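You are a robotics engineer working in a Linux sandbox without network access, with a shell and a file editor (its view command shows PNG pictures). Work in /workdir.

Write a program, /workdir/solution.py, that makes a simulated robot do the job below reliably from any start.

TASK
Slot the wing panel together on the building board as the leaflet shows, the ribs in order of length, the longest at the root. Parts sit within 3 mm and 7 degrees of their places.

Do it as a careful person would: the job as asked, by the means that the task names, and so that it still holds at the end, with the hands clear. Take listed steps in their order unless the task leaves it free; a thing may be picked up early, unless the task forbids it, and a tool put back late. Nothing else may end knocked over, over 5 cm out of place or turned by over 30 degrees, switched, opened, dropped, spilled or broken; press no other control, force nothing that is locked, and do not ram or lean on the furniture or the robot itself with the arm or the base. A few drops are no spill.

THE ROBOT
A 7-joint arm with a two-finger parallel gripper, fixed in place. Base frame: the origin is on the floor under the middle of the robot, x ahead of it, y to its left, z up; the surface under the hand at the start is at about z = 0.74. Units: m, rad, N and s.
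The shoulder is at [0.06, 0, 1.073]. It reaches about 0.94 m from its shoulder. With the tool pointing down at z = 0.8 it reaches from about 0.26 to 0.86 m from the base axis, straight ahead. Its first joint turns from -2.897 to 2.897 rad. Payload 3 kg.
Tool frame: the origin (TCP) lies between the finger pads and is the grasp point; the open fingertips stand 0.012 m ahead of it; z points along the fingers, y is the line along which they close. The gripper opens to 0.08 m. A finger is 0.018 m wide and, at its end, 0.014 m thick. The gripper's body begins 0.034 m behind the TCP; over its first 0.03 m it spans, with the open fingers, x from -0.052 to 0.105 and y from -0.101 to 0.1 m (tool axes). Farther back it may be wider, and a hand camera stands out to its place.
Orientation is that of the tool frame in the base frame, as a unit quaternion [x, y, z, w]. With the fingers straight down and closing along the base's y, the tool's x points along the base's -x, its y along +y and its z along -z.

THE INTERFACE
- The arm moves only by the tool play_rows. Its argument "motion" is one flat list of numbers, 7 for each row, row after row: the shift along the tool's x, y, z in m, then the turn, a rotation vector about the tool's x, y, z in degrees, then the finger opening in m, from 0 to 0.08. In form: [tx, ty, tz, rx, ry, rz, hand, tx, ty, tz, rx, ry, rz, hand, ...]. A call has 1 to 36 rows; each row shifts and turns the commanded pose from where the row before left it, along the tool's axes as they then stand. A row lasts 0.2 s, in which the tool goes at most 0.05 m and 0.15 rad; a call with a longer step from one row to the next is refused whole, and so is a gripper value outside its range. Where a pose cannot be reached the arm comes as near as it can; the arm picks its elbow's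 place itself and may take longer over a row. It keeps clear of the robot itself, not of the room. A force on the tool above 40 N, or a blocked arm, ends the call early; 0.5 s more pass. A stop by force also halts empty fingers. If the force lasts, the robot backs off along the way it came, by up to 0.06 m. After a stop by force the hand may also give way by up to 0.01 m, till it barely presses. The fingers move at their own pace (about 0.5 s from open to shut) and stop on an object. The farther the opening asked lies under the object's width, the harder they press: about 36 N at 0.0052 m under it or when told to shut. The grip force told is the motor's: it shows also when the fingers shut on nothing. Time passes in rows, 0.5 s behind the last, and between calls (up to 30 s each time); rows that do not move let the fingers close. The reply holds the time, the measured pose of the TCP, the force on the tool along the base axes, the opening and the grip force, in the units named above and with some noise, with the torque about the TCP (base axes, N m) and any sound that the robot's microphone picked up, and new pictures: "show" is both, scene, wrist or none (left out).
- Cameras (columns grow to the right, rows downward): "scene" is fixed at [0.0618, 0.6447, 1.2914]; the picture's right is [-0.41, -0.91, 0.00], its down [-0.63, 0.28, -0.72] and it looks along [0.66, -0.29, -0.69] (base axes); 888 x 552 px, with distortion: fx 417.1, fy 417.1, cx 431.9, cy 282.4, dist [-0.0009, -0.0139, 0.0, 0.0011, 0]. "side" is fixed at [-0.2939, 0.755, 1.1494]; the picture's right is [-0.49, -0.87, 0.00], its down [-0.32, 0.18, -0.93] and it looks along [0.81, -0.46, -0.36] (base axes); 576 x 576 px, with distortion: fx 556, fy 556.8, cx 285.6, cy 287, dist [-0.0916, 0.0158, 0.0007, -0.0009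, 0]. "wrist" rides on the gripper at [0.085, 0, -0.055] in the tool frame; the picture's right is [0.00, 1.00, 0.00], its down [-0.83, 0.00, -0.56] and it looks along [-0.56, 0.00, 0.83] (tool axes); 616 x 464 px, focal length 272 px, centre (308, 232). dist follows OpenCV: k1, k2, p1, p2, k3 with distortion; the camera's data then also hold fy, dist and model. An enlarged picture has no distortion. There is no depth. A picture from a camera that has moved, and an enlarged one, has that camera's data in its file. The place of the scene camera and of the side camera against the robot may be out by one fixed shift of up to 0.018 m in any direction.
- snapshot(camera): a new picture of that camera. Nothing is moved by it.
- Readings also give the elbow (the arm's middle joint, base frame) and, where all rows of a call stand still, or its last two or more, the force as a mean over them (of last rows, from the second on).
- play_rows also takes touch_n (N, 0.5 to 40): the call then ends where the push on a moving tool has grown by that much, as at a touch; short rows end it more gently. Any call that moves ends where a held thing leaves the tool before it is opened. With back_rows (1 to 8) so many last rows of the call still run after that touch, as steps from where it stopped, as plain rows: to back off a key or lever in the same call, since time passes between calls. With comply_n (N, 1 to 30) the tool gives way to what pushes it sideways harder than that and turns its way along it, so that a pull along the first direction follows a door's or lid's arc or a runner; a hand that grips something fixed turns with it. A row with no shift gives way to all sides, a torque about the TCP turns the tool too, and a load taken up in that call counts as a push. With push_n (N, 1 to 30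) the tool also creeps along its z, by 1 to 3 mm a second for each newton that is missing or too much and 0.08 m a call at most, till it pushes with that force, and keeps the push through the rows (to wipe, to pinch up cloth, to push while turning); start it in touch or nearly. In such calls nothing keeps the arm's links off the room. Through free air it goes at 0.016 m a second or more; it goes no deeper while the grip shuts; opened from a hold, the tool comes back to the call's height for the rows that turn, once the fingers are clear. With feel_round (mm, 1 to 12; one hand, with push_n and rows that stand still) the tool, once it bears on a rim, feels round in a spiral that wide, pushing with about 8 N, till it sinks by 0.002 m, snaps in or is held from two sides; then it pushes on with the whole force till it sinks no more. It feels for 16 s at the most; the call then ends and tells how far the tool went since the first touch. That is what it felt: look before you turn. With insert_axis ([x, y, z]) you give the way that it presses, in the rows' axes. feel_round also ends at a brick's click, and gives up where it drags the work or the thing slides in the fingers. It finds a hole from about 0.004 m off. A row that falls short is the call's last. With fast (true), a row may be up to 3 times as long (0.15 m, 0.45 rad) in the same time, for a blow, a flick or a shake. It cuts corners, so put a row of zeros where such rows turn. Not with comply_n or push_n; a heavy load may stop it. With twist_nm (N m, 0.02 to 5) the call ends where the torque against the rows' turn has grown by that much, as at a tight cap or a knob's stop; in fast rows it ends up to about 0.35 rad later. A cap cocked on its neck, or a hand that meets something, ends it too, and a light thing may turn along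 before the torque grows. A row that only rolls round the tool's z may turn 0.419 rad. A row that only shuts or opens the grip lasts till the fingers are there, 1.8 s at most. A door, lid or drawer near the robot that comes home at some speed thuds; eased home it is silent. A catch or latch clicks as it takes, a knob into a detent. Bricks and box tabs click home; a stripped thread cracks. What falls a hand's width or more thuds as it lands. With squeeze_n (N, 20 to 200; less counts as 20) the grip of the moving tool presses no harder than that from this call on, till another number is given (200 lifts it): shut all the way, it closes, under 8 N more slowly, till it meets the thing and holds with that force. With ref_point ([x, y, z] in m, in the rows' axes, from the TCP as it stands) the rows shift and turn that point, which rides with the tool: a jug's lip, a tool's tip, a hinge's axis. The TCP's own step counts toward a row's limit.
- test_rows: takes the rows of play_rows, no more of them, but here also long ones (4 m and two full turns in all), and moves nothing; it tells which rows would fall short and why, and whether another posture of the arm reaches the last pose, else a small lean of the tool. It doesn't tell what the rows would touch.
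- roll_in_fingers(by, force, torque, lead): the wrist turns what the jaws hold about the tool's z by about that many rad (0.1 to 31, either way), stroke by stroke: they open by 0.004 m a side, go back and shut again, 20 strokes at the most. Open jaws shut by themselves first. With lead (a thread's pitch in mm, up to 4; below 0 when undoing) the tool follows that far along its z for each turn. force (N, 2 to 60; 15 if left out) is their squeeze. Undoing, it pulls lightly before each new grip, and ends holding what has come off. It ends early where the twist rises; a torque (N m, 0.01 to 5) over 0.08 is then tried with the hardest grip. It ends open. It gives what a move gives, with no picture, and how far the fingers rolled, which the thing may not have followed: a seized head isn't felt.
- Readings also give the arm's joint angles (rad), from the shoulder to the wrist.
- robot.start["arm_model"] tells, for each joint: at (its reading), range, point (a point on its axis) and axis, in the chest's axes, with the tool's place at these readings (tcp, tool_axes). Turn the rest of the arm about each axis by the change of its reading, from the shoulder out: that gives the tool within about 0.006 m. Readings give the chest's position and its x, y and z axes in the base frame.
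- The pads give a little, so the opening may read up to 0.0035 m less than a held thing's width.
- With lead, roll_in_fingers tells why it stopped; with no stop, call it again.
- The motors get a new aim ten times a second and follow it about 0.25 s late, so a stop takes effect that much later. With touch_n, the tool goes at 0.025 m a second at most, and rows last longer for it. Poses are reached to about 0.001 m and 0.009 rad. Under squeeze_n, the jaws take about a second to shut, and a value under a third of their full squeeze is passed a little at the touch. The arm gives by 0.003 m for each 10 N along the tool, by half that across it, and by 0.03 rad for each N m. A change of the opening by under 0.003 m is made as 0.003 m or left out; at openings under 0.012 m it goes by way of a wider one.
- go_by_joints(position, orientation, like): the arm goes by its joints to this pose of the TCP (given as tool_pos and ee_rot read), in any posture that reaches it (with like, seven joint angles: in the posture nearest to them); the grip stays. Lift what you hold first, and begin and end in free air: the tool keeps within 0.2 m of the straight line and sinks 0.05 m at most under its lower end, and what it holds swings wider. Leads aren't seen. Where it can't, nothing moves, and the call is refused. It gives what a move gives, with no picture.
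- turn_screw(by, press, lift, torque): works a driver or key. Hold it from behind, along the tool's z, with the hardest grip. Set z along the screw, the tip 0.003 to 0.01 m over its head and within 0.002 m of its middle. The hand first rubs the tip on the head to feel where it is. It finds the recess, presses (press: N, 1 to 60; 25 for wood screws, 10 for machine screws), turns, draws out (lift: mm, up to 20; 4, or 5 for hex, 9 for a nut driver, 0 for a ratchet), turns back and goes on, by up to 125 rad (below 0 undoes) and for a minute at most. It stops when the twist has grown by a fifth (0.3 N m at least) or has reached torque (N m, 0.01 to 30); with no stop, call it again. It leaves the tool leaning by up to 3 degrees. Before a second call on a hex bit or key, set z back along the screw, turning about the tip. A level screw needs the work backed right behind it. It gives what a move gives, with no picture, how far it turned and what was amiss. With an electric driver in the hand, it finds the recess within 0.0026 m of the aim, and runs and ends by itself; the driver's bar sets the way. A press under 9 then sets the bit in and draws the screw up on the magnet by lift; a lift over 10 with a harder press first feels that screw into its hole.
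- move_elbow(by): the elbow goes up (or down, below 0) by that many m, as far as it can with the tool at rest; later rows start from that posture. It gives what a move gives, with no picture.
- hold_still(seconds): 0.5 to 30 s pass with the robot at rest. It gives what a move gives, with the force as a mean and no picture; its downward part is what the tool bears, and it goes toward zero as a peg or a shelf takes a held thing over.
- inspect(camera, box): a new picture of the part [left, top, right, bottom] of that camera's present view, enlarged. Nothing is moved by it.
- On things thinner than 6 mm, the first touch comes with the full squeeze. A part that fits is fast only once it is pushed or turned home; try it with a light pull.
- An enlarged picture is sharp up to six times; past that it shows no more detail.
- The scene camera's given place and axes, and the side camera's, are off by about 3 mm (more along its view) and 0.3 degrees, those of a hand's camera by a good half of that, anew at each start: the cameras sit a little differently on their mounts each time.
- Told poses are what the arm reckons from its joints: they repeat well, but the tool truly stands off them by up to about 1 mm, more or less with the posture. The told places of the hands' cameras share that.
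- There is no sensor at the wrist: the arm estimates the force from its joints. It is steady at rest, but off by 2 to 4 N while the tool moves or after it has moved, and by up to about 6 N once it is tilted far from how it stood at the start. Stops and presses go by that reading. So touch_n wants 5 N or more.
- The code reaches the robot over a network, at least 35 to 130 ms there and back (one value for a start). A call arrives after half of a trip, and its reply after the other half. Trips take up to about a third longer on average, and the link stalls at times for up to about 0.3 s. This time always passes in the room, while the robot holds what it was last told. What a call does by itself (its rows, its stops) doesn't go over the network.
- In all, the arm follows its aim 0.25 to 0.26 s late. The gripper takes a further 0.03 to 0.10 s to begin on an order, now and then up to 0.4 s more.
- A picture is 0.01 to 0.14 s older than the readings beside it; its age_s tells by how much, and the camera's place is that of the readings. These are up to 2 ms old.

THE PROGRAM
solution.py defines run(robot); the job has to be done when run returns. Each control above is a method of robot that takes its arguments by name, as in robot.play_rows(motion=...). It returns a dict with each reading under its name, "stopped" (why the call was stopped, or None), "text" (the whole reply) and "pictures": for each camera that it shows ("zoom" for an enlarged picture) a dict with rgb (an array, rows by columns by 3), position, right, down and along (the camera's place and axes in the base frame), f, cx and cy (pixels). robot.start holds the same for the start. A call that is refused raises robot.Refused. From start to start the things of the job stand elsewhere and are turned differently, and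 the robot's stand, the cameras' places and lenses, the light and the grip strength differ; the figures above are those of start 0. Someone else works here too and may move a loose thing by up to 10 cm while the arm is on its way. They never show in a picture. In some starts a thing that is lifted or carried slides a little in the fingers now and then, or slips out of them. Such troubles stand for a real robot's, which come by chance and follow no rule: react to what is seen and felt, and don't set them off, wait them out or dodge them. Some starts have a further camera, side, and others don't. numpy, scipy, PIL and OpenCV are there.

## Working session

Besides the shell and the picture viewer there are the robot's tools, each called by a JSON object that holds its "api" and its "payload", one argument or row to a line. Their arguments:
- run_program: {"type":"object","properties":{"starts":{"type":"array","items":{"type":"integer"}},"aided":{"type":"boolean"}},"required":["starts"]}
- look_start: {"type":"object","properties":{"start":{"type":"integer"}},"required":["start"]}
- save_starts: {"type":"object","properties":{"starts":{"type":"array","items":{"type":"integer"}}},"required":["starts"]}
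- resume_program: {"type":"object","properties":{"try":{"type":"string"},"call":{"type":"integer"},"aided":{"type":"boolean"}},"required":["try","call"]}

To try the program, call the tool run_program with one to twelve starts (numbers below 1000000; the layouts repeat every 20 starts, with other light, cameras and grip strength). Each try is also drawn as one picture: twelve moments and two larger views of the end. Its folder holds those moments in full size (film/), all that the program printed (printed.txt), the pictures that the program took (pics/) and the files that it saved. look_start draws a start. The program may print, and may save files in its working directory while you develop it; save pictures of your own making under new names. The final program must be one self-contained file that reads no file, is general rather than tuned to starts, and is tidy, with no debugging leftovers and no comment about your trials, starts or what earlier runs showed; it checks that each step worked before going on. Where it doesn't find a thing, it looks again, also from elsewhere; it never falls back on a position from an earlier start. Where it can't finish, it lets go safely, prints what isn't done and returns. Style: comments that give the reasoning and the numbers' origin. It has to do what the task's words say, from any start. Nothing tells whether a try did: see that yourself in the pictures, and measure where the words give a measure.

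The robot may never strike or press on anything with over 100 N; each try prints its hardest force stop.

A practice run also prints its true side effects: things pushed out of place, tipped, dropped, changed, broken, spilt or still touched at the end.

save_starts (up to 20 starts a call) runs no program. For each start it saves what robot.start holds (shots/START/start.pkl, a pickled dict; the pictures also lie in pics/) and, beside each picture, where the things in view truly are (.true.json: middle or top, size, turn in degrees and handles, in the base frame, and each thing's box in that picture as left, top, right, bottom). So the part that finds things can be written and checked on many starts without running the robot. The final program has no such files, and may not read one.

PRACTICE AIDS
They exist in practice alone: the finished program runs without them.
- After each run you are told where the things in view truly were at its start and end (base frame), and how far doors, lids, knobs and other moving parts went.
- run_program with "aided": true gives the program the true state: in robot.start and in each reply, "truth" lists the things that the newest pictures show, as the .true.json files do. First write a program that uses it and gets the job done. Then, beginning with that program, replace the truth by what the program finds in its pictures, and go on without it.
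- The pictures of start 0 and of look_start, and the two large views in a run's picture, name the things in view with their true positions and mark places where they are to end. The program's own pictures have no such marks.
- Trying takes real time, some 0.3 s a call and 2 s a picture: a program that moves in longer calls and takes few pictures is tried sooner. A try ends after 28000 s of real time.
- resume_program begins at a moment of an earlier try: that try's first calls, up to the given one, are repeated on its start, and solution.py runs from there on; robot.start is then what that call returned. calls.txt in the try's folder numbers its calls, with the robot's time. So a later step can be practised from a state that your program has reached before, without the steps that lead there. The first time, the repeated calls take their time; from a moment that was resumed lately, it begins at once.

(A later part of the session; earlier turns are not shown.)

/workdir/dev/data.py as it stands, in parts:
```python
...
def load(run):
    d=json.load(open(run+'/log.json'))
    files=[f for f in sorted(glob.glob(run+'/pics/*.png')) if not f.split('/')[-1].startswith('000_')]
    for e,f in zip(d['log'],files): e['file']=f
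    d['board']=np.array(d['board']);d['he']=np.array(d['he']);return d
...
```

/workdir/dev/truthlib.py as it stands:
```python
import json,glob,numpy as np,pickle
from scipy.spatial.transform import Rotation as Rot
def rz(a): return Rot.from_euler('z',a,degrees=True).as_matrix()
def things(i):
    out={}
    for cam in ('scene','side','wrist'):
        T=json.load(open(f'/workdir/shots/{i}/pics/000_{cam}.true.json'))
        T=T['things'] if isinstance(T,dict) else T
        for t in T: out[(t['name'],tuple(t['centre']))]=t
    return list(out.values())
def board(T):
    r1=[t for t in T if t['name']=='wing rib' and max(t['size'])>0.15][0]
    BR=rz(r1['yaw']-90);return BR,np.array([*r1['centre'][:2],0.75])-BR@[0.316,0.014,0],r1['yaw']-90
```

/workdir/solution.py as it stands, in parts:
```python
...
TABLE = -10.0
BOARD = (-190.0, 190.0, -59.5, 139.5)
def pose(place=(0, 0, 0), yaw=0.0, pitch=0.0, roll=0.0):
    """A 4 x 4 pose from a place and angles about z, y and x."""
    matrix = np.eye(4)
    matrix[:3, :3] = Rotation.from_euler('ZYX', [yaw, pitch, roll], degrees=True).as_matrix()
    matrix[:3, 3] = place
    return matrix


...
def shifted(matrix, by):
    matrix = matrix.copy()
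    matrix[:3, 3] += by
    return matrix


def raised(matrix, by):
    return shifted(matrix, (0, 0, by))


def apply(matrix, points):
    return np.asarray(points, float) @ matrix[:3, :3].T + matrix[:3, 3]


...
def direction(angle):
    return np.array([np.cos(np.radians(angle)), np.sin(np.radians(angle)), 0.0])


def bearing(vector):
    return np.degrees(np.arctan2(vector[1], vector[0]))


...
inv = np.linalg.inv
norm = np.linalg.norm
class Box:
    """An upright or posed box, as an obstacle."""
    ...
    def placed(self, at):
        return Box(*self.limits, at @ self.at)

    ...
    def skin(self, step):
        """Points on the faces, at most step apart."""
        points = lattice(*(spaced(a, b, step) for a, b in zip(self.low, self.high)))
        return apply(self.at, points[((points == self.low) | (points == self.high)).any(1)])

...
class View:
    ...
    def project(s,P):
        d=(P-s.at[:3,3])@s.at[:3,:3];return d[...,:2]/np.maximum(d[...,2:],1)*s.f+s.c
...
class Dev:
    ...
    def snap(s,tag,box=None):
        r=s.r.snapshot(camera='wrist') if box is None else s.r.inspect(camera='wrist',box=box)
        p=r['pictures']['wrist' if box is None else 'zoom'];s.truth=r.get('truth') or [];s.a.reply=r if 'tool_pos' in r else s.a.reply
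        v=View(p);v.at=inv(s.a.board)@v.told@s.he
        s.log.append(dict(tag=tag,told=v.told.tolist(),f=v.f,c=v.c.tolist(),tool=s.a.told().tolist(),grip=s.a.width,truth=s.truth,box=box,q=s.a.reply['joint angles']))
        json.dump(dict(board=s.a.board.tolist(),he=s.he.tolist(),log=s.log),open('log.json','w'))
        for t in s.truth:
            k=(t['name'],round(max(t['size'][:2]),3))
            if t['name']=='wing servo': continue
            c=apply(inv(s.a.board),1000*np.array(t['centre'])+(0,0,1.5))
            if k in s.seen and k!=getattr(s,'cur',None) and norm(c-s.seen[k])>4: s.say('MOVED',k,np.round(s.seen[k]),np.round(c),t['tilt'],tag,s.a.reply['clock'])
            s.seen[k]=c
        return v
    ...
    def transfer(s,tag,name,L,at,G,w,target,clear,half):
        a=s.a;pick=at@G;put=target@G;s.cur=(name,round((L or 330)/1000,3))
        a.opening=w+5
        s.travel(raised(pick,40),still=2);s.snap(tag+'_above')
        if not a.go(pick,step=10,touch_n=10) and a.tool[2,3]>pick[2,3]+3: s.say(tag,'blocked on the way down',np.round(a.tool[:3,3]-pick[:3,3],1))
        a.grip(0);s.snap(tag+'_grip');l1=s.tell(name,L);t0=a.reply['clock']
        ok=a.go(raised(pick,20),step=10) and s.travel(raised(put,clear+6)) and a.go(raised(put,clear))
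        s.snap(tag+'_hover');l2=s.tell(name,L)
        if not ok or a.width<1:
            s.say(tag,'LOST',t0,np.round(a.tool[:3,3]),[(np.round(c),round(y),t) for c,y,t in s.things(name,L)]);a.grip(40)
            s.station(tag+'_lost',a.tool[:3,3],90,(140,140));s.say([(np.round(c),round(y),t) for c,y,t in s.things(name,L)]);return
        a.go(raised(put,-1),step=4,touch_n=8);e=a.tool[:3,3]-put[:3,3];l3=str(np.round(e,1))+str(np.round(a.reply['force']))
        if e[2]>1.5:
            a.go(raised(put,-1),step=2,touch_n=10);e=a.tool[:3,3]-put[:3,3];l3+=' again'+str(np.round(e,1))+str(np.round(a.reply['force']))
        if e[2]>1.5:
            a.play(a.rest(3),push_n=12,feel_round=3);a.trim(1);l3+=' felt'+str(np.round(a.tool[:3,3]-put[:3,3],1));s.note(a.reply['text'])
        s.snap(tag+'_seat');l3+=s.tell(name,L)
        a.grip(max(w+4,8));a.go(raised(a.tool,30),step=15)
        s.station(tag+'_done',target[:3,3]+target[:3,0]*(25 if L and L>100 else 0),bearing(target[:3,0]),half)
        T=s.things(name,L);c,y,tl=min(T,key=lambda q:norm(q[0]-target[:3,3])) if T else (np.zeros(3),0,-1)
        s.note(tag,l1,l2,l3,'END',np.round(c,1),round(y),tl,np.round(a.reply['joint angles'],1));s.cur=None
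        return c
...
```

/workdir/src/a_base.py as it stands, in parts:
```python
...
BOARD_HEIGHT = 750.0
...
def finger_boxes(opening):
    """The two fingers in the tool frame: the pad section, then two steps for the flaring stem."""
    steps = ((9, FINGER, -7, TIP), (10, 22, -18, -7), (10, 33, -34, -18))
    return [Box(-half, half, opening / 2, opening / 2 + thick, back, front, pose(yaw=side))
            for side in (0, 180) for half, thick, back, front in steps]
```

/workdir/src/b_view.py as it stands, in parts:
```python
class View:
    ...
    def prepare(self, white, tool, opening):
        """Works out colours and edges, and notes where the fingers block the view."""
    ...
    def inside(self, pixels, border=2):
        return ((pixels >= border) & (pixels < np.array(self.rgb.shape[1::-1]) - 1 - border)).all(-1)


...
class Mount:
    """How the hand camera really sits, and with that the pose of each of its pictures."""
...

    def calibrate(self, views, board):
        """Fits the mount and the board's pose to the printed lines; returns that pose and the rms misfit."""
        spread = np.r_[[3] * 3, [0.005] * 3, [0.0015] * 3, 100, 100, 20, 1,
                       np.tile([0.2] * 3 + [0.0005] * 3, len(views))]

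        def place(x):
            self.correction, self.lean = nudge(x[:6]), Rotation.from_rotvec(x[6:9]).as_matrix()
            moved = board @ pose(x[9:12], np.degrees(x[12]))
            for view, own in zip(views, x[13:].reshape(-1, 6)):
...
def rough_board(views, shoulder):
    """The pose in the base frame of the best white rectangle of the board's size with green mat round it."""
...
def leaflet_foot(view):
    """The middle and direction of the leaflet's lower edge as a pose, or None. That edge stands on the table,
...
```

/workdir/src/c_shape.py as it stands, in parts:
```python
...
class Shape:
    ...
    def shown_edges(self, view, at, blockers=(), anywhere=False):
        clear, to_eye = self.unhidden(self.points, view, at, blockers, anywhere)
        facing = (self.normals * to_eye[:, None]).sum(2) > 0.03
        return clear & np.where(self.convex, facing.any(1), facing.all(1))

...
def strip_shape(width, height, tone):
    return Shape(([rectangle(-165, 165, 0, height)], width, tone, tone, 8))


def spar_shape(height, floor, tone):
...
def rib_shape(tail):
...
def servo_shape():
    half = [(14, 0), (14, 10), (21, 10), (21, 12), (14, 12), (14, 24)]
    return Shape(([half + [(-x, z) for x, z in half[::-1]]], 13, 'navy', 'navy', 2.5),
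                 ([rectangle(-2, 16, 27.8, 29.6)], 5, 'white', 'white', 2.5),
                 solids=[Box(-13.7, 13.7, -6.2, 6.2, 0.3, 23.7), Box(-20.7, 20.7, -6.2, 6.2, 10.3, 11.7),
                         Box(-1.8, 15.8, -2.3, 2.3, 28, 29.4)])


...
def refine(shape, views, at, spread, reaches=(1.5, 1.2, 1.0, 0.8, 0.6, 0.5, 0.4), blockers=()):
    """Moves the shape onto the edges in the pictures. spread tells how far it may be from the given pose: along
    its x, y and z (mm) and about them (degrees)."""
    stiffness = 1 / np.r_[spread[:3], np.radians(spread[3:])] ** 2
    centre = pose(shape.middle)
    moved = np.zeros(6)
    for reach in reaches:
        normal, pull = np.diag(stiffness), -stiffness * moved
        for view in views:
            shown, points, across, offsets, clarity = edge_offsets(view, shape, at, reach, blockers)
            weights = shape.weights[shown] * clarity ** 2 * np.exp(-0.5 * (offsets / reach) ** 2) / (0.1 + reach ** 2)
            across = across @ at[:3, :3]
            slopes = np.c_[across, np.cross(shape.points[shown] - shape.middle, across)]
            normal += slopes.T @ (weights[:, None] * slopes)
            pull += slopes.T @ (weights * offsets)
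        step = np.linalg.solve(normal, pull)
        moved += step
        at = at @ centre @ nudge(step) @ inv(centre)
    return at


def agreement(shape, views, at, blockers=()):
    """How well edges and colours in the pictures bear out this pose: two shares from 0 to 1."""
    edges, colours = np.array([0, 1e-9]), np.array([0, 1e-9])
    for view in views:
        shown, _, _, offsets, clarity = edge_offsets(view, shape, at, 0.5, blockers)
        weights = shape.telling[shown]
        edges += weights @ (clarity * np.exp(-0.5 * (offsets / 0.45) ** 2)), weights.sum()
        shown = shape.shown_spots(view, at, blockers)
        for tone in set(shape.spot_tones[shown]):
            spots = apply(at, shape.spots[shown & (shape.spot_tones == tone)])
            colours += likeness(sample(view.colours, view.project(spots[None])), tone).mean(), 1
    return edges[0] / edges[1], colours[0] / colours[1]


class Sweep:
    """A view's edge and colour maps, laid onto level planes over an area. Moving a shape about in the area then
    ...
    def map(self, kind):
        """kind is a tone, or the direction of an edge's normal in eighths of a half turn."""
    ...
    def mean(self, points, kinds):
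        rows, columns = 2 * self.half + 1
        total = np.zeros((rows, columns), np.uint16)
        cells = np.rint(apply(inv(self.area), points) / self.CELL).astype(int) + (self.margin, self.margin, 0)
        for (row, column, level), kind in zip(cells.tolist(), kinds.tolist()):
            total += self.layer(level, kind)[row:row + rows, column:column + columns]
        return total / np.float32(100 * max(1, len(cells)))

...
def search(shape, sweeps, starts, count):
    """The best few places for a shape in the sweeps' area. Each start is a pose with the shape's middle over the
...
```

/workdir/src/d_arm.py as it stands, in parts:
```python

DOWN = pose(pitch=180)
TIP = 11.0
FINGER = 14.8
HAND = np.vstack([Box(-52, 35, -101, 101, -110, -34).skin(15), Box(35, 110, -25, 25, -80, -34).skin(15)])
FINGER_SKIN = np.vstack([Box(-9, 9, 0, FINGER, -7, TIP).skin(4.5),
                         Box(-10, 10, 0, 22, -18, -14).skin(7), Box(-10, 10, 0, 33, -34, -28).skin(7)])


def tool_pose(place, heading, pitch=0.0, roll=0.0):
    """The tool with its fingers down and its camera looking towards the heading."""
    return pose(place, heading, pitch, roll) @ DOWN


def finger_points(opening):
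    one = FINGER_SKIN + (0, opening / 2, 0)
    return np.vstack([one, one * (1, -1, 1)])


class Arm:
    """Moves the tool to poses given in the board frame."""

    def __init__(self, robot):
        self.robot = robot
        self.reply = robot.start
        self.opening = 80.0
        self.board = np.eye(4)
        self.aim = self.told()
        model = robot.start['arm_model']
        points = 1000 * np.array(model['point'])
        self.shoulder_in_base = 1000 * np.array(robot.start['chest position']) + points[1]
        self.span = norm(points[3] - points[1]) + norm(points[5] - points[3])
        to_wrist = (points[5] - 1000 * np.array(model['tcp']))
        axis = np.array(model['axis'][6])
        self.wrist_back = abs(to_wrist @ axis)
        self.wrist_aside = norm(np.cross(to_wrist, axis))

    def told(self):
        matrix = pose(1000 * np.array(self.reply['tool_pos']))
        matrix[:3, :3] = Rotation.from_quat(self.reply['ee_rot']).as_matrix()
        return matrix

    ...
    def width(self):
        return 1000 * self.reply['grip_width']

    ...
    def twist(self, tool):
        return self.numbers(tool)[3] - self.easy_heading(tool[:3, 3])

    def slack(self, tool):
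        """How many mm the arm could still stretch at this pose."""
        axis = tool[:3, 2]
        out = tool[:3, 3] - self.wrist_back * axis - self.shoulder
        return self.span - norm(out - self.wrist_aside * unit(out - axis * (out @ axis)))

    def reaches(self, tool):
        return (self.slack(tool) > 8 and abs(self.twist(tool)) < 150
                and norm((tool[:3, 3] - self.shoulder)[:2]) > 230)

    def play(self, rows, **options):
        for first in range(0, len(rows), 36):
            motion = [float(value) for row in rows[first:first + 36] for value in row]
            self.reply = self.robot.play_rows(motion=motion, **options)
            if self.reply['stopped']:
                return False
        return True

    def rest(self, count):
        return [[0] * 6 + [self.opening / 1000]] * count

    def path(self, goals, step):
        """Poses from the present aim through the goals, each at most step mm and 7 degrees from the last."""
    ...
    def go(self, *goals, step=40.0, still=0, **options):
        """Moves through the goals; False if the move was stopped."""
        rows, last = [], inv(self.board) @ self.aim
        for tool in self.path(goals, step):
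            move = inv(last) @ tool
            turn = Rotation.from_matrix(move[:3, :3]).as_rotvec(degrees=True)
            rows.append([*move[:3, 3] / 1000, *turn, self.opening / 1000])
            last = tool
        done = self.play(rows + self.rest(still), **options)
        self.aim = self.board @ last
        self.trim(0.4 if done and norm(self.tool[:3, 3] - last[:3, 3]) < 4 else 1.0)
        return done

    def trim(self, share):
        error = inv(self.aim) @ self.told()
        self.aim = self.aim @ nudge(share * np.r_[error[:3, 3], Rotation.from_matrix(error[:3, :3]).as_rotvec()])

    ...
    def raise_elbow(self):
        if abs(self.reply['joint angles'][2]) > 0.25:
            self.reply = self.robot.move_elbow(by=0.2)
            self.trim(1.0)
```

View /tmp/m.png

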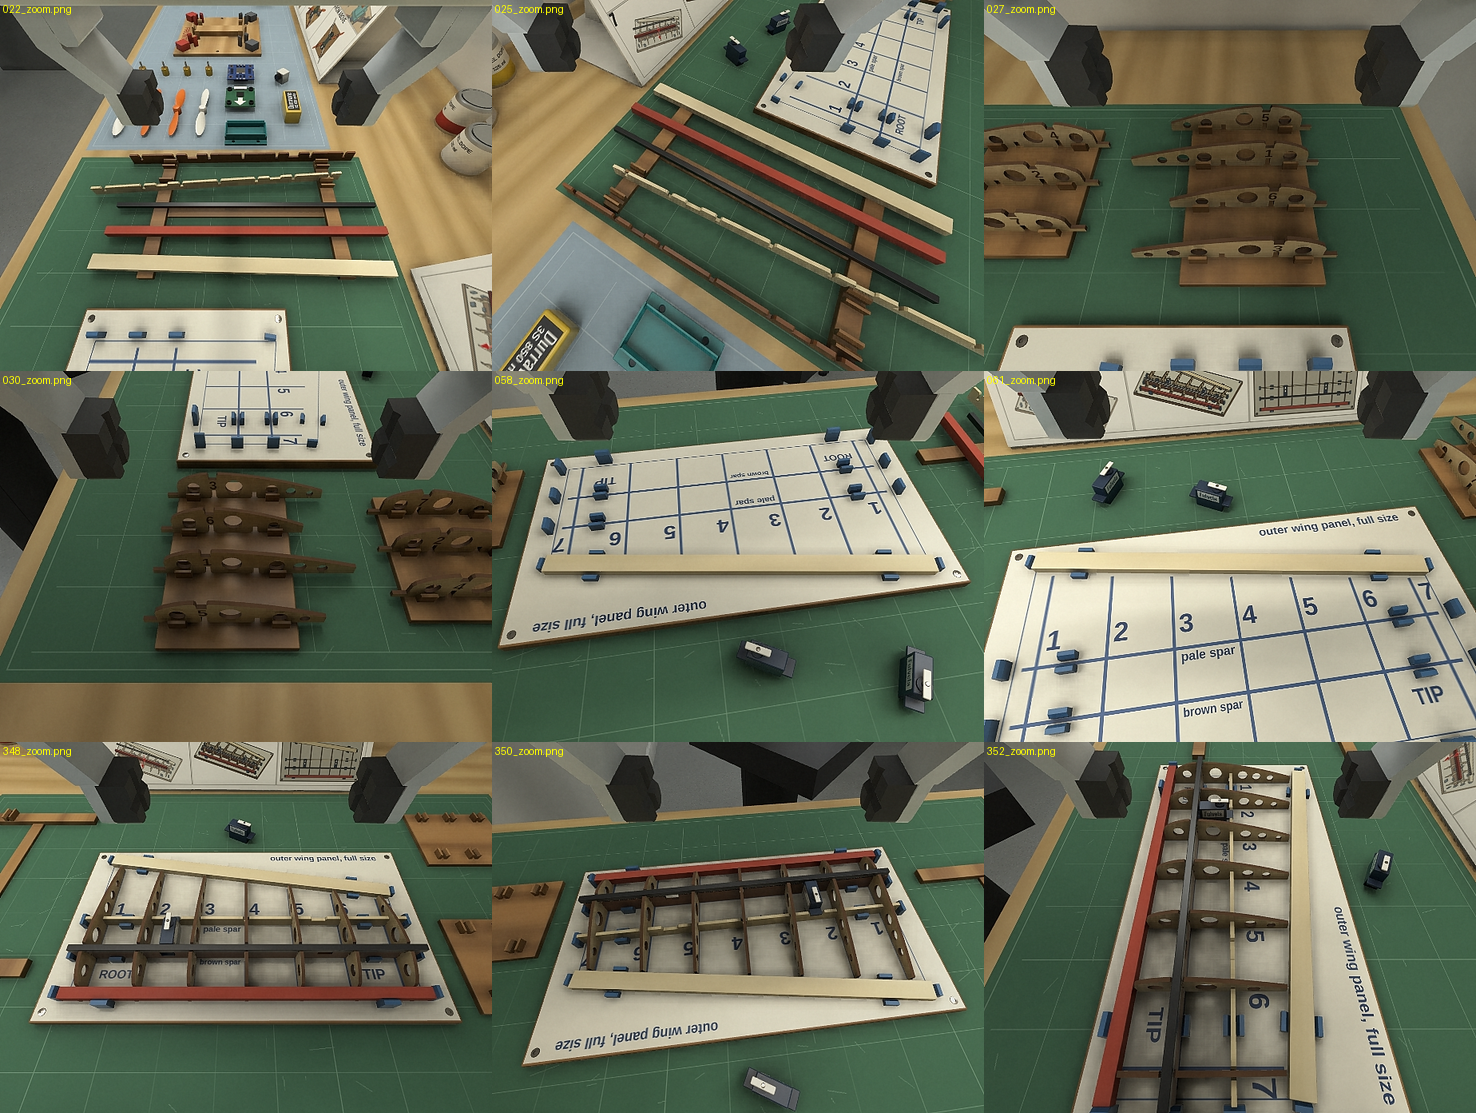

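```bash
cd /workdir && python3 - <<'EOF'
p='src/d_arm.py';s=open(p).read()
a=s.index("DOWN = pose");b=s.index("class Arm:")
s=s[:a]+'''DOWN = pose(pitch=180)
HAND = np.vstack([Box(-52, 35, -101, 101, -110, -34).skin(15), Box(35, 110, -25, 25, -80, -34).skin(15),
                  Box(-60, 60, -60, 60, -300, -110).skin(40)])
FINGER_SKIN = np.vstack([box.skin(4.5 if box.high[2] > 0 else 7) for box in finger_boxes(0)[:3]])


def tool_pose(place, heading, pitch=0.0, roll=0.0):
    """The tool with its fingers down and its camera looking towards the heading."""
    return pose(place, heading, pitch, roll) @ DOWN


def finger_points(opening):
    one = FINGER_SKIN + (0, opening / 2, 0)
    return np.vstack([one, one * (1, -1, 1)])


def clearance(points, boxes):
    return min((box.distance(points).min() for box in boxes), default=np.inf)


'''+s[b:]
s=s.replace('''        return (self.slack(tool) > 8 and abs(self.twist(tool)) < 150
                and norm((tool[:3, 3] - self.shoulder)[:2]) > 230)
''','''        wrist = tool[:3, 3] - self.wrist_back * tool[:3, 2]
        return self.slack(tool) > 10 and abs(self.twist(tool)) < 150 and norm((wrist - self.shoulder)[:2]) > 250
''')
s=s.replace('''        self.trim(0.4 if done and norm(self.tool[:3, 3] - last[:3, 3]) < 4 else 1.0)
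        return done
''','''        done = done and norm(self.tool[:3, 3] - last[:3, 3]) < 4
        self.trim(0.4 if done else 1.0)
        return done
''')
open(p,'w').write(s)
p='src/c_shape.py';s=open(p).read()
s=s.replace('''def agreement(shape, views, at, blockers=()):
    """How well edges and colours in the pictures bear out this pose: two shares from 0 to 1."""''','''def agreement(shape, views, at, blockers=(), least=0.7):
    """How well edges and colours in the pictures bear out this pose: two shares from 0 to 1."""''')
s=s.replace('''        edges += weights @ (clarity * np.exp(-0.5 * (offsets / 0.45) ** 2)), weights.sum()
''','''        due = max(weights.sum(), least * shape.telling @ shape.shown_edges(view, at, anywhere=True))
        edges += weights @ (clarity * np.exp(-0.5 * (offsets / 0.45) ** 2)), due
''')
open(p,'w').write(s)
EOF
cat > src/e_parts.py <<'EOF'


class Grip:
    """A way to hold a part: the tool's pose in the part's frame, and the width between the pads."""

    def __init__(self, tip, heading, pitch, width, cost=0.0):
        corner = 9 * abs(np.sin(np.radians(pitch)))
        self.at = raised(tool_pose(tip, heading, pitch), corner) @ pose((0, 0, -TIP))
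        self.width = width
        self.cost = cost + abs(pitch) / 8


def grips(width, spots, heading=0):
    """Grips at these (x, fingertip height, cost), with the hand either way round and leaning along the pads."""
    return [Grip((x, 0, z), heading + flip, pitch, width, cost) for x, z, cost in spots for flip in (0, 180)
            for pitch in (0, -8, 8, -15, 15, -22, -30, -40)]


class Part:
    def __init__(self, name, shape, target, holds, side, reversible=False):
        self.name, self.shape, self.target, self.grips, self.side = name, shape, target, holds, side
        self.turns = [pose(yaw=yaw) for yaw in ((0, 180) if reversible else (0,))]
        self.rivals = []
        self.at = None

    @property
    def middle(self):
        return apply(self.at, self.shape.middle)

    def obstacles(self):
        return [box.placed(self.at) for box in self.shape.solids or [self.shape.box]]

    def misfit(self):
        """How far the part is from its place: sideways at its middle, in height at its worst corner, in degrees."""
        if self.at is None:
            return np.full(3, np.inf)
        at = max((self.at @ turn for turn in self.turns), key=lambda at: at[:3, 0] @ self.target[:3, 0])
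        corners = self.shape.box.corners() * (1, 0, 1)
        errors = apply(at, corners) - apply(self.target, corners)
        angle = Rotation.from_matrix((inv(self.target) @ at)[:3, :3]).magnitude()
        return np.array([norm(errors.mean(0)[:2]), np.abs(errors[:, 2]).max(), np.degrees(angle)])

    def seated(self, limits=(1.8, 1.6, 5)):
        return bool((self.misfit() < limits).all())


def kit():
    """The parts in the order of the leaflet's steps."""
    def strip(name, shape, place, yaw, tip):
        spots = [(x, tip, abs(x) / 30) for x in (0, 25, -25, 50, -50, 75, -75)]
        return Part(name, shape, pose(place, yaw), grips(2 * shape.box.high[1], spots), -1, reversible=True)

    ribs = [Part(f'rib {k + 1}', rib_shape(110.4 - 7.03 * k), pose((50 * k - 150, 0.2, 0), 90),
                 grips(3, [(18, 12, 0), (-16, 13, 5), (52, 10, 5)]), 1) for k in range(7)]
    for k, rib in enumerate(ribs):
        rib.rivals = [other.shape for other in ribs[max(k - 1, 0):k + 2] if other is not rib]
    servos = [Part(f'servo {k + 1}', servo_shape(), pose((x, 18, 1), 90),
                   grips(13, [(0, 14, 0)]) + grips(28, [(0, 14, 2)], 90), 0) for k, x in enumerate((-75, 75))]
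    return [strip('trailing edge', strip_shape(16, 8, 'cream'), (0, 98.8, 0), -8, 1.5),
            strip('brown spar', spar_shape(19, 9, 'brown'), (0, 0, 0), 0, 6),
            strip('pale spar', spar_shape(15, 7, 'cream'), (0, 35.9, 0), 0, 5),
            *ribs, *servos,
            strip('leading edge', strip_shape(10, 10, 'red'), (0, -36.6, 3.8), 0, 1),
            strip('carbon spar', strip_shape(6, 6, 'black'), (0, 0.2, 20.8), 0, 0.3)]


def resting(shape, place, floor, yaw, pitch=0.0, roll=0.0):
    """The shape turned like this, with its middle over the place and its lowest point on the floor."""
    at = pose((place[0], place[1], 0), yaw, pitch, roll) @ pose(-shape.middle)
    return raised(at, floor - shape.box.placed(at).corners()[:, 2].min())


def about_middle(shape, at, yaw=0.0, pitch=0.0):
    middle = pose(apply(at, shape.middle))
    return middle @ pose(yaw=yaw) @ inv(middle) @ at @ pose(shape.middle, 0, pitch) @ pose(-shape.middle)


def yaw_step(shape):
    """The turn that moves the shape's ends by 2 mm, at most 10 degrees."""
    return min(np.degrees(2 / shape.radius), 10)


def fit(shape, views, at):
    """The refined pose and its score; colour counts half, and without it the edges are something else's."""
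    at = refine(shape, views, at, (5, 5, 3, 2, 2, 5))
    edges, colours = agreement(shape, views, at)
    return (edges + colours / 2) * min(1, colours / 0.25), at


def sightings(part, sweeps, starts, count):
    """Scores and poses at which the part shows, but for those where a rib of the next length fits better."""
    views = [sweep.view for sweep in sweeps]
    fits = [fit(part.shape, views, at) for at in search(part.shape, sweeps, starts, count)]
    return [(score, at) for score, at in fits
            if score > 0.5 and all(fit(rival, views, at)[0] < score for rival in part.rivals)]
EOF
cat > src/f_job.py <<'EOF'


CAMERA = pose((85, 0, -55)) @ pose(yaw=90, roll=-34.2)
STATIONS = (Box(-450, -190, -110, 300, TABLE, 25), Box(-200, 200, 140, 290, TABLE, 25),
            Box(190, 440, 110, 290, TABLE, 25), Box(190, 440, -130, 120, TABLE, 25),
            Box(-200, 200, -170, 145, TABLE, 25))
GROUND = [Box(-900, 900, -900, 900, -90, TABLE - 1), Box(*BOARD.limits[:4], -90, -1)]
WALL = Box(520, 900, -900, 900, -90, 900)
CARRY = 72


class Unfinished(Exception):
    """The job can't go on."""


def camera_at(place, heading, pitch=0.0):
    tool = tool_pose(place, heading, pitch)
    return shifted(tool, -tool[:3, :3] @ CAMERA[:3, 3])


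class Job:
    def __init__(self, robot):
        self.robot = robot
        self.arm = Arm(robot)
        self.mount = Mount(CAMERA)
        self.lens = View(robot.start['pictures']['wrist'])
        self.parts = kit()
        self.leaflet = Box(-400, 400, 0, 60, 0, 300, pose((0, 240, TABLE), roll=-26))
        self.load = np.zeros((0, 3))

    def room(self, tool):
        """How far the hand and its load are from the leaflet and the wall."""
        return clearance(apply(tool, np.vstack([HAND, self.load])), (self.leaflet, WALL))

    def travel(self, goal):
        arm = self.arm
        ends = [raised(tool, max(0, CARRY - tool[2, 3])) for tool in (arm.tool, goal)]
        drawn_in = [shifted(tool, np.minimum((330, 40, np.inf) - tool[:3, 3], 0)) for tool in ends]
        ways = [[ends[0], *via, ends[1], goal] for via in ([], drawn_in[:1], drawn_in[1:], drawn_in)]
        wanted = min(15, *(self.room(tool) - 1 for tool in ends))
        way = next((way for way in ways if all(self.room(tool) > wanted for tool in arm.path(way[:-1], 40)[1:])), ways[-1])
        return arm.go(*way, still=1)

    def picture(self, box=None):
        camera = 'wrist' if box is None else 'zoom'
        self.arm.reply = self.robot.snapshot(camera='wrist') if box is None else self.robot.inspect(camera='wrist', box=box)
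        view = View(self.arm.reply['pictures'][camera], self.arm.told()[:3, 3])
        view.at = inv(self.arm.board) @ self.mount.camera(view)
        view.prepare(self.mount.white, self.arm.tool, self.arm.width)
        return view

    def pixels(self, tool, points):
        self.lens.at = tool @ CAMERA
        return self.lens.project(points)

    def viewpoints(self, region):
        """Two tool poses that show the region whole, from near by, broadside and from well apart."""
        corners = region.corners()
        middle, (length, width, _) = corners.mean(0), region.high - region.low
        options = []
        for turn in range(0, 360, 15):
            heading = bearing(region.at[:3, 0]) + turn
            for tilt in (35, 24, 12):
                ray = pose(yaw=heading, pitch=90 - tilt)[:3, 0]
                for distance in range(220, 480, 25):
                    tool = camera_at(middle - distance * ray, heading)
                    pixels = self.pixels(tool, corners)
                    if self.lens.inside(pixels).all() and pixels[:, 1].max() < 1.35 * self.lens.centre[1]:
                        if self.arm.reaches(tool) and self.arm.slack(tool) > 25 and self.room(tool) > 15:
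                            end_on = (length - width) / (length + width) * np.cos(np.radians(2 * turn))
                            options.append((distance / 250 + end_on / 2 + abs(self.arm.twist(tool)) / 900, ray, tool))
                            break
        if not options:
            return []
        costs, rays, tools = map(np.array, zip(*options))
        apart = np.minimum(norm(rays - rays[:, None], axis=2), 1.05)
        pair = np.unravel_index(np.argmin(costs + costs[:, None] - 3 * apart), apart.shape)
        now = self.arm.numbers(self.arm.tool)[3]
        return sorted(tools[list(pair)], key=lambda tool: abs(self.arm.numbers(tool)[3] - now))

    def look(self, region):
        views = []
        for tool in self.viewpoints(region):
            if self.arm.tool[2, 3] < CARRY:
                self.arm.go(raised(self.arm.tool, CARRY - self.arm.tool[2, 3]))
            self.arm.opening = 80
            self.travel(tool)
            self.arm.raise_elbow()
            pixels = np.clip(self.pixels(self.arm.tool, region.corners()), 0, self.lens.rgb.shape[1::-1])
            views.append(self.picture([int(value) for value in (*pixels.min(0), *pixels.max(0))]))
        return views

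    def find_board(self):
        arm = self.arm
        views = [View(self.robot.start['pictures'][camera]) for camera in ('wrist', 'scene')]
        for azimuth in (0, 50, -50, None):
            arm.board = rough_board(views, arm.shoulder_in_base)
            arm.go(camera_at((0, -60, 360), 90), still=2)
            view = self.picture()
            view.at = view.told
            arm.board, lines = self.mount.calibrate([view], rough_board([view], arm.shoulder_in_base))
            if lines > 90:
                return
            if azimuth is not None:
                arm.board = np.eye(4)
                arm.go(tool_pose(400 * direction(azimuth) + (0, 0, BOARD_HEIGHT + 350), azimuth), still=2)
                views = [self.picture()]
        raise Unfinished('the building board was not found')

    def calibrate(self):
        views = []
        for place, heading, pitch in (((0, -60, 300), 90, 0), ((-300, -80, 300), 90, 0), ((-200, 30, 220), 0, 0),
                                      ((-100, -67, 115), 90, 0), ((100, -67, 115), 90, 0), ((200, 30, 220), 180, 0),
                                      ((300, -80, 300), 90, 0), ((0, 20, 260), 90, 28)):
            tool = camera_at(place, heading, pitch)
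            if self.arm.reaches(tool) and self.travel(tool):
                views.append(self.picture())
        self.arm.board, lines = self.mount.calibrate(views, self.arm.board)
        if lines < 400:
            raise Unfinished('the plan on the board could not be measured')

    def find_leaflet(self):
        for x in (0, 100, -100):
            self.travel(camera_at((x, 70, 320), 90))
            foot = leaflet_foot(self.picture())
            if foot is not None:
                self.leaflet = Box(-230, 230, 0, 60, 0, 300, foot @ pose(roll=-26))
                return

    def others(self, part):
        return [other for other in self.parts if other is not part and other.at is not None]

    def choose(self, part, found):
        """The best sighting that isn't just another part; None if there is none."""
        for _, at in sorted(found, key=lambda sighting: -sighting[0]):
            points = apply(at, part.shape.points)
            if all(np.mean(other.shape.box.placed(other.at).distance(points) < 2) < 0.35 for other in self.others(part)):
                return at

    def survey(self, parts, stations, thorough):
        found = {part: [] for part in parts}
        for station in stations:
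            middle, half = station.corners().mean(0) * (1, 1, 0), (station.high - station.low)[:2] / 2
            side = np.sign(round(middle[0]))
            wanted = [part for part in parts if thorough or part.side in (0, side)]
            margin = max(part.shape.radius for part in wanted)
            sweeps = [Sweep(view, pose(middle), half, margin) for view in self.look(station)]
            for part in wanted if sweeps else ():
                shape = part.shape
                yaws = (80, 100) if part.side and not thorough else (0, 360 / len(part.turns))
                rests = [(TABLE, 0)] + [(-3, 0)] * (thorough or part.side != 0) + [(0, 0)] * thorough
                rests += [(TABLE, tilt) for tilt in (-1.7, 1.7) if shape.radius > 100]
                starts = [resting(shape, middle, floor, yaw, tilt)
                          for yaw in np.arange(*yaws, yaw_step(shape)) for floor, tilt in rests]
                found[part] += sightings(part, sweeps, starts, 8)
            if thorough and self.choose(parts[0], [s for s in found[parts[0]] if s[0] > 0.85]) is not None:
                break
        for part in parts:
            part.at = self.choose(part, found[part])

    def look_closely(self, part):
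        """Looks at the part where it is thought to be and corrects its pose; False if it isn't there."""
        shape, middle = part.shape, part.middle
        area = pose(middle * (1, 1, 0), bearing(part.at[:3, 0]))
        corners = apply(inv(area), shape.box.placed(part.at).corners())
        low, high = corners.min(0) - (15, 20, 2), corners.max(0) + (15, 20, 8)
        views = self.look(Box(*np.c_[low, high].ravel(), area))
        sweeps = [Sweep(view, area, (14, 14), shape.radius) for view in views]
        step = yaw_step(shape)
        starts = [raised(about_middle(shape, part.at, yaw * step, pitch * step), up) for yaw in range(-4, 5)
                  for up, pitch in ((0, 0), (3, 0), (-3, 0), (7, 0), (3, 2), (3, -2))]
        at = self.choose(part, sightings(part, sweeps, starts, 4)) if views else None
        if at is not None:
            part.at = at
        return at is not None

    def find(self, part):
        last = np.zeros(3) if part.at is None else part.middle
        if part.at is not None and self.look_closely(part):
            return
        stations = sorted(STATIONS, key=lambda station: station.distance(last))
        self.survey([part], stations, True)
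        if part.at is None or not self.look_closely(part):
            part.at = None
            raise Unfinished(f'the {part.name} was not found')

    def tool_for(self, at, grip):
        numbers = self.arm.numbers(at @ grip.at)
        return tool_pose(numbers[:3], *numbers[3:5])

    def awkwardness(self, tool, opening, obstacles):
        arm = self.arm
        if not arm.reaches(tool):
            return np.inf
        near = [box for box in obstacles if box.distance(tool[:3, 3]) < 130]
        hand = clearance(apply(tool, HAND), [*near, *GROUND, self.leaflet, WALL])
        fingers = apply(tool, finger_points(opening))
        gap = clearance(fingers, [*near, self.leaflet])
        if hand < 4 or gap < 0.5 or clearance(fingers, GROUND) < 0.5:
            return np.inf
        return (2 * max(0, 3 - gap) + max(0, 15 - hand) / 3 + max(0, 40 - arm.slack(tool)) / 6
                + max(0, abs(arm.twist(tool)) - 90) / 20)

    def plan(self, part, goals):
        """The best grip and goal, or None."""
        obstacles = [box for other in self.others(part) for box in other.obstacles()]
        best, choice = np.inf, None
        for grip in sorted(part.grips, key=lambda grip: grip.cost):
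            if grip.cost >= best:
                break
            pick = self.tool_for(part.at, grip)
            cost = grip.cost + self.awkwardness(pick, grip.width + 5, obstacles)
            for goal in goals if cost < best else ():
                put = goal @ grip.at
                turn = abs(self.arm.numbers(put)[3] - self.arm.numbers(pick)[3])
                total = cost + turn / 200 + self.awkwardness(put, grip.width + 2, obstacles)
                if total < best:
                    best, choice = total, (grip, goal)
        return choice

    def holds(self, grip):
        return max(1, grip.width - 4) < self.arm.width < grip.width + 2

    def pick(self, part, grip):
        arm = self.arm
        arm.opening = grip.width + 5
        if not self.travel(raised(self.tool_for(part.at, grip), 40)):
            return False
        view = self.picture()
        at = refine(part.shape, [view], part.at, (0.5, 3, 0.5, 0.3, 0.2, 2))
        edges, colours = agreement(part.shape, [view], at, least=0)
        if edges < 0.35 or colours < 0.15:
            return False
        part.at = at
        tool = self.tool_for(at, grip)
        arm.go(raised(tool, 30), tool, step=10, touch_n=10)
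        if arm.tool[2, 3] > tool[2, 3] + 1.5:
            arm.go(tool, step=4, touch_n=10)
        if arm.tool[2, 3] > tool[2, 3] + 1.5:
            return False
        arm.grip(0)
        return self.holds(grip)

    def seat(self, tool):
        arm = self.arm
        for push in (8, 12):
            arm.go(raised(tool, -2), step=4, touch_n=push)
            if arm.tool[2, 3] < tool[2, 3] + 1:
                return
        arm.play(arm.rest(3), push_n=12, feel_round=3, insert_axis=[float(v) for v in -arm.tool[2, :3]])
        arm.trim(1.0)
        off = tool[:3, 3] - arm.tool[:3, 3]
        arm.go(shifted(arm.tool, off * (1, 0, 0)), shifted(arm.tool, off * (1, 1, 0)), step=1, touch_n=6)

    def move(self, part, grip, goal, slot):
        arm = self.arm
        if self.pick(part, grip):
            self.load = apply(inv(grip.at), part.shape.box.skin(20))
            put = goal @ grip.at
            above = raised(put, max(34 - goal[2, 3], 15))
            arrived = arm.go(raised(arm.tool, 20), step=10) and self.travel(raised(above, 5)) and arm.go(above)
            if self.holds(grip):
                if arrived and slot:
                    self.seat(put)
                else:
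                    arm.go(raised(arm.tool, put[2, 3] - 2 - arm.tool[2, 3]), step=4, touch_n=8)
            part.at = goal if arrived else arm.tool @ inv(grip.at)
            self.load = np.zeros((0, 3))
        else:
            grip.cost += 3
        arm.grip(max(grip.width + 4, 8))
        arm.go(raised(arm.tool, 30), step=15)

    def parking_places(self, part):
        long = part.shape.radius > 40
        places = [resting(part.shape, (x, y), TABLE, yaw) for x in (0, -70, 70, -140, 140)
                  for y in ((-110,) if long else (185, -110)) for yaw in ((0, 180) if long else (90, 45, 135, 0, 180))]
        obstacles = [self.leaflet, *(box for other in self.others(part) for box in other.obstacles())]
        return [at for at in places if clearance(apply(at, part.shape.points), obstacles) > 30]

    def park(self, part):
        choice = self.plan(part, self.parking_places(part))
        if choice:
            self.move(part, *choice, slot=False)
        return bool(choice)

    def fit_in(self, part):
        for attempt in range(10):
            self.find(part)
            if part.seated() or attempt > 4 and part.seated((2.6, 2.4, 6)):
                return
            choice = self.plan(part, [part.target @ turn for turn in part.turns])
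            if choice:
                self.move(part, *choice, slot=True)
            elif not self.park(part):
                raise Unfinished(f'the {part.name} cannot be gripped where it lies')
        raise Unfinished(f'the {part.name} does not go into its place')

    def build(self):
        self.find_board()
        self.calibrate()
        self.find_leaflet()
        self.survey(self.parts, STATIONS, False)
        for part in self.parts:
            self.fit_in(part)


def run(robot):
    job = Job(robot)
    try:
        job.build()
    except Unfinished as reason:
        print('Not done:', reason)
EOF
cat > dev/wrap.py <<'EOF'


# ---------------------------------------------------------------- dev only: logging
import json, time, traceback
np.set_printoptions(precision=1, suppress=True, linewidth=250)
_F = None; _J = None; _LOG = []; _N = [0]
def note(*a):
    print('%6.1f c%d' % (_J.arm.reply['clock'], _N[0]), *a, file=_F, flush=True)
def n6(m):
    return None if m is None else np.r_[m[:3, 3], Rotation.from_matrix(m[:3, :3]).as_euler('ZYX', degrees=True)]
class Spy:
    def __init__(s, r): s.r = r; s.start = r.start; s.Refused = r.Refused
    def __getattr__(s, k):
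        f = getattr(s.r, k)
        def g(**kw):
            t = f(**kw); _N[0] += 1
            if t.get('stopped'):
                txt = str(t['stopped']).split(';')[0].replace('the force on the tool changed by as much as was asked', 'touch')
                note('   STOP' if 'touch' not in txt and 'feel_round' not in kw else '   stop', k, txt[:140], apply(inv(_J.arm.board), 1000 * np.array(t['tool_pos'])), np.array(t['force']), 'w%.1f' % (1000 * t['grip_width']))
            for l in t['text'].split('\n'):
                if 'sound' in l or 'hear' in l or 'short' in l: note('   TEXT', l[:160])
            return t
        return g
_TAG = ['']
def _wrap(cls, name, after):
    f = getattr(cls, name)
    def g(s, *a, **k):
        t = time.process_time(); old = _TAG[0]
        if cls is Job and name in ('survey', 'look_closely', 'pick', 'calibrate', 'find_leaflet', 'find_board', 'check_panel'):
            _TAG[0] = name + ':' + (a[0].name if a and isinstance(a[0], Part) else '')
        r = f(s, *a, **k); _TAG[0] = old
        after(s, r, time.process_time() - t, *a, **k); return r
    setattr(cls, name, g)
def _pic(s, v, t, box=None):
    _LOG.append(dict(tag=_TAG[0], told=v.told.tolist(), f=v.focal, c=v.centre.tolist(), tool=s.arm.told().tolist(), grip=s.arm.width, at=v.at.tolist(),
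                     board=s.arm.board.tolist(), white=s.mount.white.tolist(), truth=s.arm.reply.get('truth') or [], q=s.arm.reply['joint angles'], call=_N[0]))
_wrap(Job, 'picture', _pic)
_wrap(Mount, 'calibrate', lambda s, r, t, v, b: note('cal', len(v), n6(r[0]), r[1], n6(s.correction), s.white * 100, 't%.1f' % t))
_wrap(Job, 'find_leaflet', lambda s, r, t: note('leaflet', n6(s.leaflet.at), 'shoulder', s.arm.shoulder))
_wrap(Job, 'survey', lambda s, r, t, p, *a, **k: note('survey t%.1f' % t, *['\n      %s %s %s' % (q.name, n6(q.at), getattr(q, 'sc', '')) for q in p]))
_wrap(Job, 'choose', lambda s, r, t, p, f: setattr(p, 'sc', sorted([int(100 * x[0]) for x in f])[::-1][:5]))
_wrap(Job, 'look_closely', lambda s, r, t, p: note('close', p.name, r, n6(p.at), getattr(p, 'sc', ''), p.misfit() if p.misfit()[0] < 20 else '', 'q', np.array(s.arm.reply['joint angles']), 't%.1f' % t))
_wrap(Job, 'plan', lambda s, r, t, p, g: note('  plan', r and (n6(r[0].at @ DOWN)[:5], r[0].width, n6(r[1])[:4]), 't%.1f' % t))
_wrap(Job, 'pick', lambda s, r, t, p, g: note('  pick' if r else '  PICKFAIL', n6(p.at), 'w%.1f' % s.arm.width, s.arm.tool[:3, 3] - s.tool_for(p.at, g)[:3, 3]))
_wrap(Job, 'seat', lambda s, r, t, tool, *a: note('  seat', s.arm.tool[:3, 3] - tool[:3, 3], np.array(s.arm.reply['force'])))
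_init = Job.__init__
def _init2(s, robot):
    global _J
    _init(s, robot); _J = s
Job.__init__ = _init2
_run = run
def run(robot):
    global _F
    _F = open('log.txt', 'w')
    try:
        _run(Spy(robot))
    except Exception:
        note(traceback.format_exc()); print(traceback.format_exc()[-600:])
    note('END cpu %.0f' % time.process_time())
    json.dump(_LOG, open('log.json', 'w'))
EOF
cat > dev/build.sh <<'EOF'
#!/bin/sh
cd /workdir
if [ "$1" = final ]; then cat src/*.py > solution.py; else cat src/*.py dev/wrap.py $1 > solution.py; fi
python3 -c "import solution" && wc -l solution.py; rm -rf __pycache__
EOF
chmod +x dev/build.sh; dev/build.sh; python3 - <<'EOF'
import sys,pickle,time;sys.path[:0]=['/workdir','/workdir/dev']
from solution import *
import truthlib as tl
print(CAMERA.round(3).tolist())
for i in (0,14,12):
    class R: start=pickle.load(open(f'/workdir/shots/{i}/start.pkl','rb'))
    j=Job(R);BR,B,yaw=tl.board(tl.things(i));j.arm.board=pose(1000*B,yaw);print(i,j.arm.shoulder)
    for st in list(STATIONS)+[Box(-180,180,-22,22,-4,27,pose((-371,100,0),90)),Box(-180,180,-22,22,-4,27,pose((0,0,0),0)),Box(-90,90,-22,22,-6,31,pose((336,190,0),90)),Box(-36,36,-27,27,-12,28,pose((409,269,0),30)),Box(-36,36,-27,27,-12,28,pose((0,246,0),0))]:
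        t=time.time();V=j.viewpoints(st);print('  ',st.corners().mean(0),[np.r_[(v@CAMERA)[:3,3],j.arm.numbers(v)[3]].round().tolist() for v in V],'%.2f'%(time.time()-t))
EOF
```

```text
1131 solution.py
[[0.0, -0.827, -0.562, 85.0], [1.0, 0.0, 0.0, 0.0], [0.0, -0.562, 0.827, -55.0], [0.0, 0.0, 0.0, 1.0]]
0 [ -72.3 -430.7  323.1]
   [-320.    95.     7.5] [[-477.0, 5.0, 414.0, 30.0], [-108.0, 95.0, 311.0, 180.0]] 0.03
   [  0.  215.    7.5] [[0.0, 74.0, 208.0, 90.0], [0.0, 345.0, 300.0, 270.0]] 0.03
   [315.  200.    7.5] [[117.0, 200.0, 290.0, 0.0], [425.0, 200.0, 254.0, 180.0]] 0.03
   [315.   -5.    7.5] [[117.0, -5.0, 290.0, 0.0], [425.0, -5.0, 254.0, 180.0]] 0.03
   [  0.  -12.5   7.5] [[0.0, -253.0, 352.0, 90.0], [0.0, 118.0, 300.0, 270.0]] 0.03
   [-371.   100.    11.5] [[-457.0, 77.0, 212.0, 15.0], [-245.0, 100.0, 192.0, 180.0]] 0.03
   [ 0.   0.  11.5] [[0.0, -126.0, 192.0, 90.0], [0.0, 126.0, 192.0, 270.0]] 0.03
   [336.  190.   12.5] [[210.0, 190.0, 193.0, 0.0], [462.0, 190.0, 193.0, 180.0]] 0.03
   [409. 269.   8.] [[218.0, 218.0, 291.0, 15.0], [365.0, 106.0, 250.0, 75.0]] 0.04
   [  0. 246.   8.] [[0.0, 120.0, 188.0, 90.0], [0.0, 376.0, 300.0, 270.0]] 0.06
14 [ 128.5 -580.7  323.1]
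   [-320.    95.     7.5] [[-320.0, -76.0, 391.0, 90.0], [-108.0, 95.0, 311.0, 180.0]] 0.03
   [  0.  215.    7.5] [[0.0, 74.0, 208.0, 90.0], [114.0, 101.0, 368.0, 135.0]] 0.03
   [315.  200.    7.5] [[96.0, 141.0, 331.0, 15.0], [428.0, 4.0, 331.0, 120.0]] 0.03
   [315.   -5.    7.5] [[117.0, -5.0, 290.0, 0.0], [425.0, -5.0, 254.0, 180.0]] 0.03
   [  0.  -12.5   7.5] [[-0.0, -143.0, 300.0, 90.0], [0.0, 228.0, 352.0, 270.0]] 0.02
   [-371.   100.    11.5] [[-441.0, -160.0, 397.0, 75.0], [-194.0, 52.0, 274.0, 165.0]] 0.03
   [ 0.   0.  11.5] [[0.0, -126.0, 192.0, 90.0], [0.0, 126.0, 192.0, 270.0]] 0.03
   [336.  190.   12.5] [[214.0, 157.0, 193.0, 15.0], [435.0, 91.0, 213.0, 135.0]] 0.04
   [409. 269.   8.] [[229.0, 89.0, 373.0, 45.0], [354.0, 64.0, 311.0, 75.0]] 0.04
   [  0. 246.   8.] [[-85.0, 99.0, 250.0, 60.0], [171.0, 147.0, 291.0, 150.0]] 0.04
12 [  86.  -363.   322.9]
   [-320.    95.     7.5] [[-369.0, -90.0, 437.0, 75.0], [-108.0, 95.0, 311.0, 180.0]] 0.03
   [  0.  215.    7.5] [[0.0, 74.0, 208.0, 90.0], [0.0, 345.0, 300.0, 270.0]] 0.03
   [315.  200.    7.5] [[315.0, 45.0, 229.0, 90.0], [341.0, 296.0, 231.0, 255.0]] 0.04
   [315.   -5.    7.5] [[117.0, -5.0, 290.0, 0.0], [425.0, -5.0, 254.0, 180.0]] 0.03
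   [  0.  -12.5   7.5] [[-0.0, -143.0, 300.0, 90.0], [0.0, 228.0, 352.0, 270.0]] 0.02
   [-371.   100.    11.5] [[-245.0, 100.0, 192.0, 180.0], [-530.0, 192.0, 274.0, 330.0]] 0.04
   [ 0.   0.  11.5] [[0.0, -126.0, 192.0, 90.0], [0.0, 126.0, 192.0, 270.0]] 0.03
   [336.  190.   12.5] [[462.0, 190.0, 193.0, 180.0], [210.0, 190.0, 193.0, 0.0]] 0.03
   [409. 269.   8.] [[339.0, 147.0, 209.0, 60.0], [432.0, 309.0, 223.0, 240.0]] 0.10
   [  0. 246.   8.] [[33.0, 124.0, 188.0, 105.0], [55.0, 451.0, 311.0, 255.0]] 0.06
```

```bash
cd /workdir && python3 - <<'EOF'
p='src/f_job.py';s=open(p).read()
s=s.replace('''        return clearance(apply(tool, np.vstack([HAND, self.load])), (self.leaflet, WALL))
''','''        points = np.vstack([HAND, finger_points(self.arm.opening), self.load])
        return clearance(apply(tool, points), (self.leaflet, WALL))
''')
s=s.replace('''                    tool = camera_at(middle - distance * ray, heading)
''','''                    eye = middle - distance * ray
                    tool = camera_at(eye, heading)
''')
s=s.replace('''                        if self.arm.reaches(tool) and self.arm.slack(tool) > 25 and self.room(tool) > 15:
''','''                        if self.arm.reaches(tool, 25) and self.room(tool) > 30 and eye[1] < 300:
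''')
s=s.replace('''        views = []
        for tool in self.viewpoints(region):
            if self.arm.tool[2, 3] < CARRY:
                self.arm.go(raised(self.arm.tool, CARRY - self.arm.tool[2, 3]))
            self.arm.opening = 80
            self.travel(tool)
''','''        views = []
        if self.arm.tool[2, 3] < CARRY - 5:
            self.arm.go(raised(self.arm.tool, CARRY - self.arm.tool[2, 3]))
        self.arm.opening = 80
        for tool in self.viewpoints(region):
            self.travel(tool)
''')
s=s.replace("        arm.go(raised(arm.tool, 30), step=15)\n","        arm.go(raised(arm.tool, 25), raised(arm.tool, max(30, CARRY - arm.tool[2, 3])), step=15)\n")
open(p,'w').write(s)
p='src/d_arm.py';s=open(p).read()
s=s.replace("def reaches(self, tool):","def reaches(self, tool, spare=10):").replace("self.slack(tool) > 10 and","self.slack(tool) > spare and")
open(p,'w').write(s)
EOF
dev/build.sh
```

```text
1133 solution.py
```

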